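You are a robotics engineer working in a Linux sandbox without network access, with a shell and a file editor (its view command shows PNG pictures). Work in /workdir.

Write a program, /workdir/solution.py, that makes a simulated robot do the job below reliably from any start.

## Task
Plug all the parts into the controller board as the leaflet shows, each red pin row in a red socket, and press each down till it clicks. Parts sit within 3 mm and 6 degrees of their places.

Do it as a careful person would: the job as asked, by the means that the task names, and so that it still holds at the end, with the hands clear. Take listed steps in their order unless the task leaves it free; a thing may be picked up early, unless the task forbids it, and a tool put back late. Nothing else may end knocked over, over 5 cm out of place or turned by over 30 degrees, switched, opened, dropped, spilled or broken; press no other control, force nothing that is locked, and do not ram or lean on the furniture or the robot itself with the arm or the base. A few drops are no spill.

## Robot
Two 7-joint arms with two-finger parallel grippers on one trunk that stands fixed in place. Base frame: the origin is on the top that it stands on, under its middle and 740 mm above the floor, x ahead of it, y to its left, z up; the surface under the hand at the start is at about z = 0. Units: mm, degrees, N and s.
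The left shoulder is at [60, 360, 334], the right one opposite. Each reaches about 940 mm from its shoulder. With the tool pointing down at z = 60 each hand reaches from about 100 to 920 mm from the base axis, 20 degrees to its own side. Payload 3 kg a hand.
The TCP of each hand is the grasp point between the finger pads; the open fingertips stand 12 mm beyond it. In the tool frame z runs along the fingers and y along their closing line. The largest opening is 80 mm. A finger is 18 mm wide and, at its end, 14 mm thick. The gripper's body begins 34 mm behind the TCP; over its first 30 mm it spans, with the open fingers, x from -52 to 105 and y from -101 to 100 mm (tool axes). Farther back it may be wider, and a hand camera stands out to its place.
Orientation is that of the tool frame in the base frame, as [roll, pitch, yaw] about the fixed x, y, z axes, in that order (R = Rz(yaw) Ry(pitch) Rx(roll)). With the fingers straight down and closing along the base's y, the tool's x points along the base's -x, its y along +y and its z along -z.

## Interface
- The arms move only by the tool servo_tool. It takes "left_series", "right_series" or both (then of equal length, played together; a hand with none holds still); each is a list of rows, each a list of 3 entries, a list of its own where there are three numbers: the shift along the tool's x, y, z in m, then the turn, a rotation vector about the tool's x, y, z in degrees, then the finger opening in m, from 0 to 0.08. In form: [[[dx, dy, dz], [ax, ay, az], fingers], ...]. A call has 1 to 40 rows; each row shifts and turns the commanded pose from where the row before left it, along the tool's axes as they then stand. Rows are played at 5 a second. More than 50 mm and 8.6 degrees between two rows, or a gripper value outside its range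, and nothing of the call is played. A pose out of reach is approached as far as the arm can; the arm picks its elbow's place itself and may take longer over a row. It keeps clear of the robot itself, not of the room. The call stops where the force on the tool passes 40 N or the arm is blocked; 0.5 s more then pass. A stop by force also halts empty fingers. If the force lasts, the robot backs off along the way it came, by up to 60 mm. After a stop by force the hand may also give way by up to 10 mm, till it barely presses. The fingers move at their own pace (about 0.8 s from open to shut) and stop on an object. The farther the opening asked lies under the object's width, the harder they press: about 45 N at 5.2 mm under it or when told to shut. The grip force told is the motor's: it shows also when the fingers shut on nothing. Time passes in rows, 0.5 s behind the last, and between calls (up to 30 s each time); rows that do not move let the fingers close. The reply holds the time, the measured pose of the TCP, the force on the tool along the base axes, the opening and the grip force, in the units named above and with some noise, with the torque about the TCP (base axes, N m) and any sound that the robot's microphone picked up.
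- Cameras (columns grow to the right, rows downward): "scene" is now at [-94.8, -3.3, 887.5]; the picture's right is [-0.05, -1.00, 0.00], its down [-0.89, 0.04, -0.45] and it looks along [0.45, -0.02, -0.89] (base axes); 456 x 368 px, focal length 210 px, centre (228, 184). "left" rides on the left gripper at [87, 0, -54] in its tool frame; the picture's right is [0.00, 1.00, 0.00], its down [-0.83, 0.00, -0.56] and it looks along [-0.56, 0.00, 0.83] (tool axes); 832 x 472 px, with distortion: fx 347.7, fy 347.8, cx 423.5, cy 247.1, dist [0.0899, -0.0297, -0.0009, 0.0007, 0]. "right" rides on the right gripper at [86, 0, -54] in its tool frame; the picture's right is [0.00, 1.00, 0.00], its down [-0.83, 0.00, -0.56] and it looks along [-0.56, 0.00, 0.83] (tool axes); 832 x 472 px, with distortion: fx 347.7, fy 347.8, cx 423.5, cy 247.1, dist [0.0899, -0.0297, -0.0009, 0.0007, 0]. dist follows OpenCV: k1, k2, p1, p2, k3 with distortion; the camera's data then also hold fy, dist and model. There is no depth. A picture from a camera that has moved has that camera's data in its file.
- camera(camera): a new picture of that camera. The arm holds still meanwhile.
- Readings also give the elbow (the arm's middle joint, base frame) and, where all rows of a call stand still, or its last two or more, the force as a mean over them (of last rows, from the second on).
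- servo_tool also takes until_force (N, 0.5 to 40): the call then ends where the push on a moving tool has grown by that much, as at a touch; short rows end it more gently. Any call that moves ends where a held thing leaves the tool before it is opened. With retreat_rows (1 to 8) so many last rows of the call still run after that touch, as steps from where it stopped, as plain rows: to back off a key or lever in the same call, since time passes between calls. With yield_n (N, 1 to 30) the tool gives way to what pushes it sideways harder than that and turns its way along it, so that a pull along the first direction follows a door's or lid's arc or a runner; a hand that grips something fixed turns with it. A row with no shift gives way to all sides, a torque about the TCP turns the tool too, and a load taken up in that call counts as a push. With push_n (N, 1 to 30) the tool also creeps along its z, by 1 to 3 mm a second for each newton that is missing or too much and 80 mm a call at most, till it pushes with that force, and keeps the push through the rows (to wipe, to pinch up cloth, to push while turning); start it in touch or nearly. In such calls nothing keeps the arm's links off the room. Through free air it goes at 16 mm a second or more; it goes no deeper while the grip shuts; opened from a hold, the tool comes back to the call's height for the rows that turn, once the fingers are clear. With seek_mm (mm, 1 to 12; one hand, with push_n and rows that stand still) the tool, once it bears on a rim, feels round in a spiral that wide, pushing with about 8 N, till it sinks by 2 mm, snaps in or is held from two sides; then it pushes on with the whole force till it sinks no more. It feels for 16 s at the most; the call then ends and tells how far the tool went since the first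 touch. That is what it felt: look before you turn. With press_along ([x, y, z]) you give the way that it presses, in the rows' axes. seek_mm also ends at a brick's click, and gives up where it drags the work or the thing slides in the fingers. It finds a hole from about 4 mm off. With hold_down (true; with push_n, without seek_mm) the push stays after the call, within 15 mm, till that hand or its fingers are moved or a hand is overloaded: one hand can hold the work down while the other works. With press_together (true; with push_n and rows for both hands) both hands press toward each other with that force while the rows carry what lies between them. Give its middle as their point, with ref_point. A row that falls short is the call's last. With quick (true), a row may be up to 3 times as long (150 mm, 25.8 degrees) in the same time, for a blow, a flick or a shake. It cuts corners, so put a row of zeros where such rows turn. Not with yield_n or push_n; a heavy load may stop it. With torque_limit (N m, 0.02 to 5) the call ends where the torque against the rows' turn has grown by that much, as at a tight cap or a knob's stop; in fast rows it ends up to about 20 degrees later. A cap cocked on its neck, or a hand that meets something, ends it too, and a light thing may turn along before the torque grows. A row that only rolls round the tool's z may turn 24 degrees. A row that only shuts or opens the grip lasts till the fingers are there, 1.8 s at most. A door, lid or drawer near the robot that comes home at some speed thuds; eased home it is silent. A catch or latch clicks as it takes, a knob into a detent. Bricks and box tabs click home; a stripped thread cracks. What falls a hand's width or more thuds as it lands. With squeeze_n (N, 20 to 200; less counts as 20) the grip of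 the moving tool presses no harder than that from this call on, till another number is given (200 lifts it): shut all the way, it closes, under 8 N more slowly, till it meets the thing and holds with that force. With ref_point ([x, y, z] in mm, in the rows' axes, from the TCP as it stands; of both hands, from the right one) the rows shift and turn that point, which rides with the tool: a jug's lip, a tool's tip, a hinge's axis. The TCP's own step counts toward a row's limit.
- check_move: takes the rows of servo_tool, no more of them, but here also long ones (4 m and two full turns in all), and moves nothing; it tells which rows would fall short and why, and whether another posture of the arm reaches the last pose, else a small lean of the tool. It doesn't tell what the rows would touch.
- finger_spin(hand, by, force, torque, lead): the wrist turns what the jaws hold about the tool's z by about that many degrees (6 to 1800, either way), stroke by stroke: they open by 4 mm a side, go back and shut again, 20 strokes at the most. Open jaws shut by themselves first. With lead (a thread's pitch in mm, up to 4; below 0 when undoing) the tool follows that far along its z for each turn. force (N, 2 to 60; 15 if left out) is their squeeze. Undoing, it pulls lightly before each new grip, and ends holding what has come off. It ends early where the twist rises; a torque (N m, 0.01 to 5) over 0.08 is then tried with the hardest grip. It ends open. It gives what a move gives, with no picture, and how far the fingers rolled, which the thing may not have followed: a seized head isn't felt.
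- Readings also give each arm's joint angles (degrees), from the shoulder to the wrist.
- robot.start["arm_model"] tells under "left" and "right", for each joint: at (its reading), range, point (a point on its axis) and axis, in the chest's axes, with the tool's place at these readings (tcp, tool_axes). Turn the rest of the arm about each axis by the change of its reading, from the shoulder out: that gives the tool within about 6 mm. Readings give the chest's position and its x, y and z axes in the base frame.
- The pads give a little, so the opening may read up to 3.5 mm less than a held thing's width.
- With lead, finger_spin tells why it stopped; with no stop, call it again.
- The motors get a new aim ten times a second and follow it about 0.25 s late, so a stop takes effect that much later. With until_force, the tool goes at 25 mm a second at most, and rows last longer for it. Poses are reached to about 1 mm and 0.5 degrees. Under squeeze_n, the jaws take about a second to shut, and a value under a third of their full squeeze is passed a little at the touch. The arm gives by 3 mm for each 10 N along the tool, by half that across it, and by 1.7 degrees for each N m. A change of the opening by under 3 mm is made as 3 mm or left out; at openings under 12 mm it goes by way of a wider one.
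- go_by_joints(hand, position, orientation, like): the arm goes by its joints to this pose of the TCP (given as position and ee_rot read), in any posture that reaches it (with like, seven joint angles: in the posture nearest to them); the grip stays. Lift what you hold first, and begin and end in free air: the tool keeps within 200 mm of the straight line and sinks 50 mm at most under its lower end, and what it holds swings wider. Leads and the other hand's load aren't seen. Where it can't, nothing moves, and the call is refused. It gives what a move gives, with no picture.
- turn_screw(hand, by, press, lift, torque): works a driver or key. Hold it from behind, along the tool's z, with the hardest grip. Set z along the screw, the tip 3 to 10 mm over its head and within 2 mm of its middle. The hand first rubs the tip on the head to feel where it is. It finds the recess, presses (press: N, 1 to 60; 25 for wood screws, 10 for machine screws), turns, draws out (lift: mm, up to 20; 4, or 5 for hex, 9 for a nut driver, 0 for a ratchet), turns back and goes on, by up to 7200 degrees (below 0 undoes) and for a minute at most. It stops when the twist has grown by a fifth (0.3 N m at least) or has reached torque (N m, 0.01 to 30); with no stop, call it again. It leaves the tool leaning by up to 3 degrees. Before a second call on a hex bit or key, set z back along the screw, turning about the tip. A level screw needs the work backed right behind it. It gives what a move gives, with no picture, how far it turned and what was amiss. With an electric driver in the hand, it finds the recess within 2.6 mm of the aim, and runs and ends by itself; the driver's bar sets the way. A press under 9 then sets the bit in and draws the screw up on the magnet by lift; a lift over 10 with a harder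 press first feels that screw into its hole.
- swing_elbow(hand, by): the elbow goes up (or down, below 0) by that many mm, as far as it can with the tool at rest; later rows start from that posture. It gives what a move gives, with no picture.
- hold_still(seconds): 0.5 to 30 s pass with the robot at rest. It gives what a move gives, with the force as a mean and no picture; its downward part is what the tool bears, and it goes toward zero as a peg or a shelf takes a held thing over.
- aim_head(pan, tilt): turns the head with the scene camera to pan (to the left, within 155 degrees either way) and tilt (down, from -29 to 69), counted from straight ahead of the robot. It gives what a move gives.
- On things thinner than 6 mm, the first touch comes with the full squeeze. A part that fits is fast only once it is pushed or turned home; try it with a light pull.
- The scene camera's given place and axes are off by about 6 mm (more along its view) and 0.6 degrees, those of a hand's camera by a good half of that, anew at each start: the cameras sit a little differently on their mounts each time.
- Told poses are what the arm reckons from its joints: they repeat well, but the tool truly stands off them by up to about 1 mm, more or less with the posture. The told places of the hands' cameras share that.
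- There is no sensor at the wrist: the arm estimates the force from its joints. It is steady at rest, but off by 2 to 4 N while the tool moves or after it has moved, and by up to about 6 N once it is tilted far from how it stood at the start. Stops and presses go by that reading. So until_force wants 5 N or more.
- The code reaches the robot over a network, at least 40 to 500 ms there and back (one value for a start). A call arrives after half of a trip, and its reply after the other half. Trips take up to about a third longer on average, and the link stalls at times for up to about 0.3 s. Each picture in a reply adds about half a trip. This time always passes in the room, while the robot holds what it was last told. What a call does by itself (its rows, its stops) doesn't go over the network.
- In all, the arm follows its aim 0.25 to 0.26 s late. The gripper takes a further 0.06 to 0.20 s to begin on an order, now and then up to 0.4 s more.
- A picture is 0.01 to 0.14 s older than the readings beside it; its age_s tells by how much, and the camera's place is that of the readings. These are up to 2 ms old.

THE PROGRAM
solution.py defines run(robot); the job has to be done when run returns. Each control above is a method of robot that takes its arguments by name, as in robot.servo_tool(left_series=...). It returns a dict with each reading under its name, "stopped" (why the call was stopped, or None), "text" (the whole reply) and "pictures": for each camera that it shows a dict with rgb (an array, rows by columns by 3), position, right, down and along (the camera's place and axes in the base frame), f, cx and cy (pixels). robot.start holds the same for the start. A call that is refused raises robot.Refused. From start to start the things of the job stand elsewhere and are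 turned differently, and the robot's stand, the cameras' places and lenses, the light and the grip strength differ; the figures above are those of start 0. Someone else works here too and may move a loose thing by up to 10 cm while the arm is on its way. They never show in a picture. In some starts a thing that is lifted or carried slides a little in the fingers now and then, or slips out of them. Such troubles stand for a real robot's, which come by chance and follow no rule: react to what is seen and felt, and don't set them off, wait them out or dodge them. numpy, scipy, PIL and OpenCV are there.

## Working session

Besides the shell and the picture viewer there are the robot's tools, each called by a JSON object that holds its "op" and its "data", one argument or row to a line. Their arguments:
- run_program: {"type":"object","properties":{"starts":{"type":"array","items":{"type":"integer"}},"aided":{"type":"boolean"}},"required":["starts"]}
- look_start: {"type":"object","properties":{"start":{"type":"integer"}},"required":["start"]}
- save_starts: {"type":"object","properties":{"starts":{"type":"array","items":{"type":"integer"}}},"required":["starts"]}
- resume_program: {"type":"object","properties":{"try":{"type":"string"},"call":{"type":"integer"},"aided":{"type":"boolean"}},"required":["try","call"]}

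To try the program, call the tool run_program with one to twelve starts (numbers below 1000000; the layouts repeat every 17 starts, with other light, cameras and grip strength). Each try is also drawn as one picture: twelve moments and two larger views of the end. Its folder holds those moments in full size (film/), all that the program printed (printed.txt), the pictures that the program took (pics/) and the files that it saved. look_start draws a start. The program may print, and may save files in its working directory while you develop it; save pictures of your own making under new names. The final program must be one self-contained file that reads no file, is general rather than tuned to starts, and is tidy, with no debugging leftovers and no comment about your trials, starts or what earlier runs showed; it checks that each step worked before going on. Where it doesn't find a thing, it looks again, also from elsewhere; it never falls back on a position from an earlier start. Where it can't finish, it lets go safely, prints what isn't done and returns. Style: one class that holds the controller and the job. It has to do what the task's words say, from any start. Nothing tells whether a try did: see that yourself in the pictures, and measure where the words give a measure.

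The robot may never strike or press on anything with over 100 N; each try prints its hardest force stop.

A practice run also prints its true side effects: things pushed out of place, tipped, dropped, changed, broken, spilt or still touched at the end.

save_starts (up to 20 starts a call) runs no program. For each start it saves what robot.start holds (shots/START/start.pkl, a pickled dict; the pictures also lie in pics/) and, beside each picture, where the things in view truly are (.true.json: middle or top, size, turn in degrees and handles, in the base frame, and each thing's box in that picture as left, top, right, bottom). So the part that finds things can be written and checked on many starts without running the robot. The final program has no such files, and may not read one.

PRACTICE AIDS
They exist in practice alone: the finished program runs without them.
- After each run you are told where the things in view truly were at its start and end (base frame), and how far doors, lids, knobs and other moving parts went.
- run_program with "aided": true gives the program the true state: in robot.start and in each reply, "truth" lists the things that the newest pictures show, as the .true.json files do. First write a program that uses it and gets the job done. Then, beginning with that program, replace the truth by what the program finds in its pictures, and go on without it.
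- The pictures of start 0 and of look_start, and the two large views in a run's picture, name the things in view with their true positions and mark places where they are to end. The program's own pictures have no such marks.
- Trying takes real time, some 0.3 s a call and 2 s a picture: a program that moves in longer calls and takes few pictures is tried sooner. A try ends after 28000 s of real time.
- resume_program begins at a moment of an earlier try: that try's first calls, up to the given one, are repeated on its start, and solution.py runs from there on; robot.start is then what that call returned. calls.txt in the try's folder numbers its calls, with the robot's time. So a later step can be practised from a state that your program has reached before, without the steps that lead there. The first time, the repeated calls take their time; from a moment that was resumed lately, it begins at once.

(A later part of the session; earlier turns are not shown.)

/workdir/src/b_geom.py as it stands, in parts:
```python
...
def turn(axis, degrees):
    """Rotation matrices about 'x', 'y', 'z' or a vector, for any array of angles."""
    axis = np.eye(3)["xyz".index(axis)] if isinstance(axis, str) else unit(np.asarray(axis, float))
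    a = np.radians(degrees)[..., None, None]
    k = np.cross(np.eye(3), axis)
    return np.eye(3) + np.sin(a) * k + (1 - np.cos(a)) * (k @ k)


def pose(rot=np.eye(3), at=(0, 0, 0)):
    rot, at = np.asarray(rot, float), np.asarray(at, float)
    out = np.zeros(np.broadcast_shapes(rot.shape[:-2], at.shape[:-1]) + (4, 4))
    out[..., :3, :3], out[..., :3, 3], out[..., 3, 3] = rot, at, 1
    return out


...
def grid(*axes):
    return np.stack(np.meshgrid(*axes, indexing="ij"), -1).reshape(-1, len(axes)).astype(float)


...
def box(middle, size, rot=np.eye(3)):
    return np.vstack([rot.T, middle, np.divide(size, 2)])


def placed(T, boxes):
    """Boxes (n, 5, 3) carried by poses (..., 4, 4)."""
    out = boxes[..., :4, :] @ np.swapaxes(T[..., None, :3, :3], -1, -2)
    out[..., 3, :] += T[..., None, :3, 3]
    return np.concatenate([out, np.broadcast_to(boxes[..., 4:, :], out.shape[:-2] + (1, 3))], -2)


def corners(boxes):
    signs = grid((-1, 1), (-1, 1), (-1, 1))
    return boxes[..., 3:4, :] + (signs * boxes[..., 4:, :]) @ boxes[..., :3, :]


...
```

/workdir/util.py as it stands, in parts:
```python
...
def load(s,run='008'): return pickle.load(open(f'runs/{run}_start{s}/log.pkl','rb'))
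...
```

View /workdir/pics/t.png

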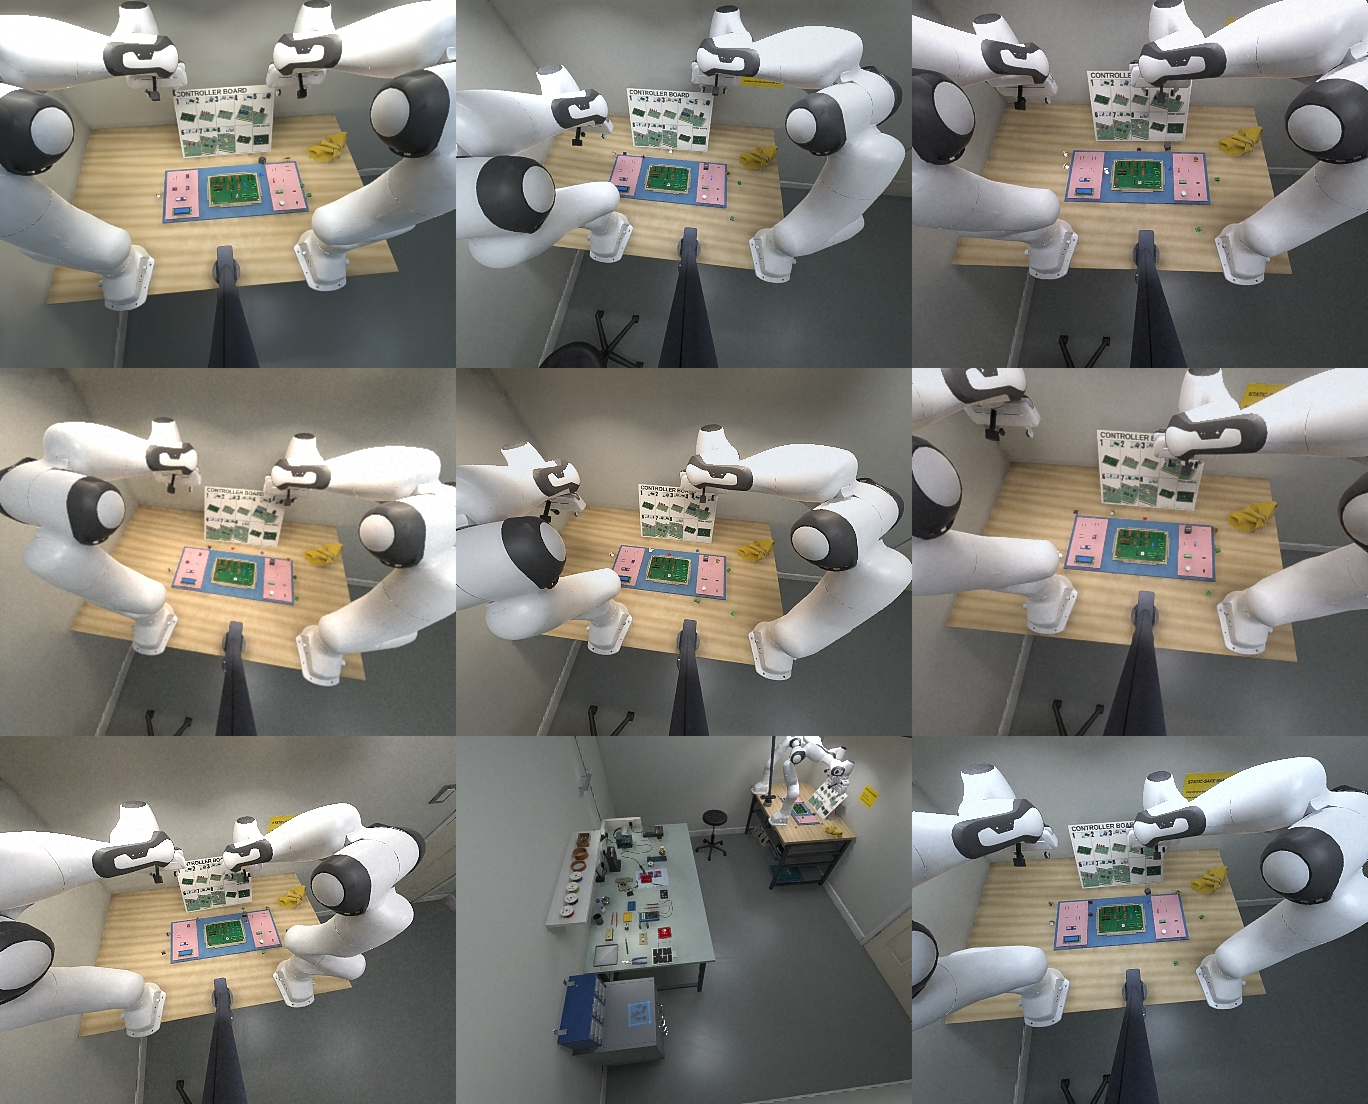

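```bash
cd /workdir
cp src/c_colours.py old_c.py; cp src/d_vision.py old_d.py
cat > src/c_colours.py <<'E'
# ---------------------------------------------------------------------------------------------
# Colours, and the things of the job as sets of coloured boxes
# ---------------------------------------------------------------------------------------------
# Red, green and blue in even light; gloss; spread of the shading and of the tint; share of side faces
COLOURS = dict(
    table=(200, 171, 123, 0.04, 0.08, 0.008, 0.05), mat=(92, 130, 169, 0.06, 0.08, 0.008, 0.07),
    foam=(226, 163, 169, 0.04, 0.08, 0.008, 0.07), pcb=(32, 110, 60, 0.3, 0.12, 0.025, 0.15),
    ply=(192, 168, 121, 0.15, 0.12, 0.012, 0.15), green=(78, 168, 91, 0.28, 0.15, 0.028, 0.3),
    red=(194, 49, 35, 0.28, 0.15, 0.06, 0.45), blue=(55, 120, 216, 0.29, 0.14, 0.025, 0.3),
    navy=(62, 90, 160, 0.33, 0.15, 0.022, 0.4), purple=(122, 81, 151, 0.27, 0.14, 0.03, 0.4),
    yellow=(245, 196, 54, 0.3, 0.15, 0.02, 0.2), gold=(173, 123, 67, 0.35, 0.2, 0.07, 0.4),
    black=(55, 54, 52, 0.19, 0.22, 0.04, 0.25), slate=(122, 120, 120, 0.22, 0.14, 0.018, 0.4),
    metal=(178, 177, 176, 0.39, 0.23, 0.022, 0.3), white=(240, 232, 226, 0.29, 0.16, 0.012, 0.45))
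COLOUR = {name: k for k, name in enumerate([*COLOURS, "any"])}
ANY = COLOUR["any"]
PAINTS = np.array(list(COLOURS.values()), np.float32)[:, :3] / 255
TONE_BINS = (90, 72, 28)
TONE_STEP = np.array([0.03, 0.03, 0.15], np.float32)


def tone_bins(rgb):
    """Each pixel's cell in a table over two measures of tint and one of brightness."""
    grey = np.maximum(rgb.mean(-1, keepdims=True), 0)
    tint = rgb @ np.array([[0.7071, 0.4082], [-0.7071, 0.4082], [0, -0.8165]], np.float32) / (grey + 0.04)
    cells = (np.concatenate([tint + 1.2, np.log(grey + 0.02) + 3.6], -1) / TONE_STEP).astype(int)
    return np.ravel_multi_index(np.moveaxis(cells, -1, 0), TONE_BINS, mode="clip")


@cache
def likeness_table():
    """How likely each colour is to show each tone: with glare, in shade, or tinted by the ground."""
    random, count, rows = np.random.default_rng(0), 200000, []
    for paint, (*_, gloss, shading, stray, sides) in zip(PAINTS, COLOURS.values()):
        side, ground = random.random((count, 1)) < sides, PAINTS[random.integers(0, 4, count)]
        tint = (ground / ground.mean(1, keepdims=True)) ** (side * random.random((count, 1)))
        light = np.exp(shading * random.laplace(size=(count, 1)) - side * random.random((count, 1))
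                       + stray * random.laplace(size=(count, 3)))
        rgb = (paint ** 2.2 + gloss ** 2.2 * random.exponential(size=(count, 1)) ** 1.5) ** (1 / 2.2) * light * tint
        counts = np.bincount(tone_bins(rgb), minlength=np.prod(TONE_BINS)).reshape(TONE_BINS)
        rows.append(gaussian_filter(counts / (count * TONE_STEP.prod()), 0.5 + 8 * stray).ravel())
    return np.log(np.array(rows + [np.max(rows, 0) / 2]) + 0.005).astype(np.float32)


def row(count, pitch=2.54):
    return (np.arange(count) - (count - 1) / 2) * pitch


def shaped(boxes, colour=ANY, group=None):
    points = corners(boxes).reshape(-1, 3)
    return Record(boxes=boxes, colour=np.broadcast_to(colour, len(boxes)), glimpses={},
                  group=np.arange(len(boxes)) if group is None else group,
                  middle=(points.min(0) + points.max(0)) / 2, size=np.ptp(points, axis=0))


def shape_of(*pieces):
    """Each piece: colour, (length, width) or a diameter, the x's and y's of its copies, bottom, top."""
    boxes, colour, group = [], [], []
    for k, (name, size, xs, ys, bottom, top) in enumerate(pieces):
        turns = np.arange(0, 180, 22.5 if size > 10 else 45) if np.isscalar(size) else [0]
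        if np.isscalar(size):
            size = size * np.array([np.cos(np.pi / 2 / len(turns)), np.sin(np.pi / 2 / len(turns))])
        for x, y, a in grid(np.atleast_1d(xs), np.atleast_1d(ys), turns):
            boxes.append(box((x, y, (bottom + top) / 2), (*size, top - bottom), turn("z", a)))
            colour.append(COLOUR[name])
            group.append(k)
    return shaped(np.array(boxes), np.array(colour), np.array(group))


def blocks(*pieces):
    return shape_of(*[("any", *piece) for piece in pieces]).boxes


def joined(*shapes):
    """One shape made of (pose, shape) pairs."""
    first = np.cumsum([0] + [shape.group.max() + 1 for _, shape in shapes])
    return shaped(np.vstack([placed(T, shape.boxes) for T, shape in shapes]),
                  np.concatenate([shape.colour for _, shape in shapes]),
                  np.concatenate([shape.group + k for (_, shape), k in zip(shapes, first)]))


def swollen(boxes, mm):
    return boxes + np.array([0, 0, 0, 0, mm])[:, None]


def pin_rows(count, red, black, pieces):
    """The pieces of a red and a black row with their middles at the given places, as pieces(...) makes them."""
    out = []
    for colour, (x, y) in (("red", red), ("black", black)):
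        if red[1] == black[1]:
            out += pieces(colour, lambda across, more: (across, count * 2.54 + more), x, y, x, y + row(count))
        else:
            out += pieces(colour, lambda across, more: (count * 2.54 + more, across), x, y, x + row(count), y)
    return out


def header(colour, size, x, y, xs, ys):
    stripe = [("red", size(2.9, 0), x, y, 3.6, 4.35)] * (colour == "red")
    return [(colour, size(2.54, 0), x, y, 0, 2.6), ("gold", (0.8, 0.8), xs, ys, -5.8, 4.7), *stripe]


def socket_strip(colour, size, x, y, xs, ys):
    return [(colour, size(5.4, 2.8), x, y, PCB, SEAT), ("black", (2, 2), xs, ys, SEAT - 1, SEAT + 0.02)]


def socket_block(colour, inner, size, slot, xs, ys):
    return [(colour, size, xs, ys, PCB, SEAT - 0.1), (inner, slot, xs, ys, SEAT - 1, SEAT - 0.08)]


def finger_pads(opening):
    return shape_of(*[piece for side in (-1, 1) for piece in (
        ("black", (18.2, 8.35), -0.2, side * (opening / 2 + 4.9), -5.45, 9.0),
        ("metal", (18.1, 5.1), -0.2, side * (opening / 2 + 11.65), -5.45, 9.3))])


def part_kind(name, symmetry, body, pins, *pieces):
    """A kind of part, about the middle of the face that comes to lie on its socket; pins point down."""
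    return Record(name=name, shape=shape_of(*pieces), hull=blocks(*body, *pins), solid=len(blocks(*body)),
                  pins=-min([piece[3] for piece in pins], default=0.0), rests=None, grips=None,
                  twins=pose(turn("z", np.arange(0, 360, 360 / symmetry))))


def fuse_kind(colour):
    return part_kind(colour + " fuse", 2, [((4.4, 18.4), 0, 0, 0, 10.2), ((5.5, 19), 0, 0, 10.2, 12.4)],
                     [((0.8, 14.4), 0, 0, -6.5, 0)], (colour, (3.7, 18.2), 0, 0, 0, 10.2),
                     (colour, (5.1, 18.8), 0, 0, 10.2, 12.4), ("metal", (0.7, 5), 0, row(2, 9.2), -6.5, 0))


def plug_kind(name, poles):
    return part_kind(name, 2, [((5 * poles, 13), 0, 0, 0, 13.3)], [((5 * poles - 2, 5.8), 0, 0, -7, 0)],
                     ("green", (5 * poles - 0.1, 12.7), 0, 0, 0, 12.7), ("green", (5 * poles - 2, 5.6), 0, 0, -7, 0),
                     ("black", (3, 12.8), row(poles, 5), 0, 2.8, 6.8), ("metal", 3.6, row(poles, 5), 0, 12, 13.5))


DRIVER = part_kind(
    "stepper driver", 1, [((15.3, 20.4), 0, 0, 0, 4.3), ((9.2, 12), 0, 0, 4.3, 16.2)],
    [((0.8, 18.6), row(2, 12.7), 0, -6, 0)],
    ("purple", (15.1, 20.4), 0, 0, 2.6, 4.2), *pin_rows(8, (-6.35, 0), (6.35, 0), header),
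    ("metal", (9.4, 12), 0, 0, 4.7, 7.4), ("metal", (1.4, 12), row(4, 2.67), 0, 7.4, 16.2))
CARD = part_kind(
    "card reader", 1, [((26, 24), 0, 0, 2.5, 4.2), ((25.4, 20.4), 0, 0, 0, 2.5), ((16, 16), 0, 0, 4.2, 6.5)],
    [((0.8, 18.6), row(2, 22.86), 0, -6, 0)],
    ("yellow", (26, 23.9), 0, 0, 2.6, 4.2), *pin_rows(8, (-11.43, 0), (11.43, 0), header),
    ("metal", (15.9, 16), 0, 0, 4.2, 6.5), ("black", (11, 7), 0, -8, 4.5, 6.2))
PROCESSOR = part_kind(
    "processor", 1, [((44, 18), 0, 0, 2.5, 4.2), ((38.2, 17.8), 0, 0, 0, 2.5), ((41, 11), 1.4, 0, 4.2, 7.5)],
    [((36.4, 0.8), 0, row(2, 15.24), -6, 0)],
    ("navy", (44.1, 17.9), 0, 0, 2.6, 4.2), *pin_rows(15, (0, 7.62), (0, -7.62), header),
    ("metal", (18, 11), -10, 0, 4.2, 7.3), ("black", (6.4, 6.4), 4.9, 0, 4.2, 5.1),
    ("metal", (9, 7.8), 17.3, 0, 4.2, 7.5))
DISPLAY = part_kind(
    "display", 1, [((80, 36), 0, 0, 2.5, 4.2), ((66.4, 26), 0, 0, 4.2, 11.6)],
    [((2.6, 20.4), row(2, 74), 0, 0, 2.5), ((0.8, 18.6), row(2, 74), 0, -6, 0)],
    ("pcb", (79.9, 36), 0, 0, 2.6, 4.2), *pin_rows(8, (-37, 0), (37, 0), header),
    ("black", (66.3, 25.8), 0, 0, 4.2, 11.55), ("blue", (58.8, 16.2), 0, 0, 10.6, 11.6))
RELAY = part_kind(
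    "relay", 2, [((26, 26), 0, 0, 0, 25)], [((0.8, 17.2), row(2, 16), 0, -7, 0)],
    ("slate", (25.6, 25.6), 0, 0, 0, 25.1), ("metal", (0.8, 5.2), row(2, 16), row(2, 11.8), -7.2, 0),
    ("white", (17.2, 2.6), 0, 0, 24, 25.12))
RED_FUSE, BLUE_FUSE = fuse_kind("red"), fuse_kind("blue")
SHORT_PLUG, LONG_PLUG = plug_kind("short terminal plug", 3), plug_kind("long terminal plug", 6)
KNOB = part_kind("knob", 12, [((19.4, 19.4), 0, 0, 0, 16)], [],
                 ("white", 19.4, 0, 0, 0, 16.1), ("black", 6.5, 0, 0, -0.02, 1))
KINDS = (DISPLAY, RELAY, CARD, PROCESSOR, LONG_PLUG, SHORT_PLUG, DRIVER, KNOB, RED_FUSE, BLUE_FUSE)

# Heights over the table, and the places on the board in the order of the leaflet's steps
MAT, FOAM, PCB, SEAT, SHAFT = 10.0, 19.0, 23.6, 32.0, 43.4
STEPS = [*[(DRIVER, x, 44) for x in (-80, -45, -10, 25)], (CARD, -14, 5), (PROCESSOR, -68, 5), (DISPLAY, -50, -39),
         (RELAY, 76, 44), (BLUE_FUSE, 50, 5), (RED_FUSE, 22, 5), (SHORT_PLUG, 84, 5), (SHORT_PLUG, 84, -42),
         (LONG_PLUG, 48, -42), (KNOB, 10, -42)]
BOARD = shape_of(
    ("ply", (220, 148), 0, 0, MAT, 16.2), ("pcb", (204, 132), 0, 0, PCB - 1.6, PCB),
    *[piece for x, y, half in [*[(x, y, 6.35) for _, x, y in STEPS[:4]], (-14, 5, 11.43), (-50, -39, 37)]
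      for piece in pin_rows(8, (x - half, y), (x + half, y), socket_strip)],
    *pin_rows(15, (-68, 12.62), (-68, -2.62), socket_strip),
    *socket_block("black", "black", (6.9, 22.8), (3.5, 19.8), 76 + row(2, 16), 44),
    *socket_block("red", "black", (7.5, 20.8), (2.8, 16.5), 22, 5),
    *socket_block("blue", "black", (7.5, 20.8), (2.8, 16.5), 50, 5),
    *socket_block("green", "pcb", (19.4, 12.2), (14.8, 7.6), 84, (5, -42)),
    *socket_block("green", "pcb", (34.6, 12.2), (30, 7.6), 48, -42),
    ("metal", (11.7, 11.7), 10, -42, PCB, 31.6), ("metal", 5.9, 10, -42, 31.6, SHAFT))
BOARD_HULL = np.vstack([blocks(((204, 132), 0, 0, MAT, PCB)), BOARD.boxes[BOARD.boxes[:, 4, 2] > 3]])
TRAY = shape_of(("mat", (610, 250), 0, 0, 0, MAT), ("foam", (137, 220), row(2, 445), 0, MAT, FOAM),
                ("metal", (132, 5), 0, row(2, 157), MAT, 16), ("metal", (5, 90), row(2, 229), 0, MAT, 16))
TABLE = shape_of(("table", (4000, 4000), 0, 0, -400, 0))
LEAFLET = joined((pose(turn("x", -27)), shape_of(("white", (420, 4), 0, 2, 0, 297))))
E
python3 - <<'E'
import json,glob
from collections import Counter
c=Counter(); n=Counter()
for f in glob.glob('shots/*/pics/*.true.json'):
    d=json.load(open(f)); 
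    d=d if isinstance(d,list) else next(v for v in d.values() if isinstance(v,list))
    for t in d:
        if 'knob' in t['name']: c[t.get('yaw'),t.get('tilt'),t['foot_top_z'][0]]+=1
print(c)
import pickle
for s in (0,1,4,8,9,12,13,14):
    D=pickle.load(open(f'runs/008_start{s}/log.pkl','rb')); print(s,[(t['yaw'],t['tilt'],t['foot_top_z']) for t in D['log'][-1]['truth'] if 'knob' in t['name']],len(D['log'][-1]['truth']))
E
```

```text
Counter()
0 [] 12
1 [] 12
4 [(-90.0, 0, [19.0, 35.0])] 12
8 [] 12
9 [(-90.0, 0, [19.0, 35.0])] 10
12 [] 10
13 [] 10
14 [] 10
```

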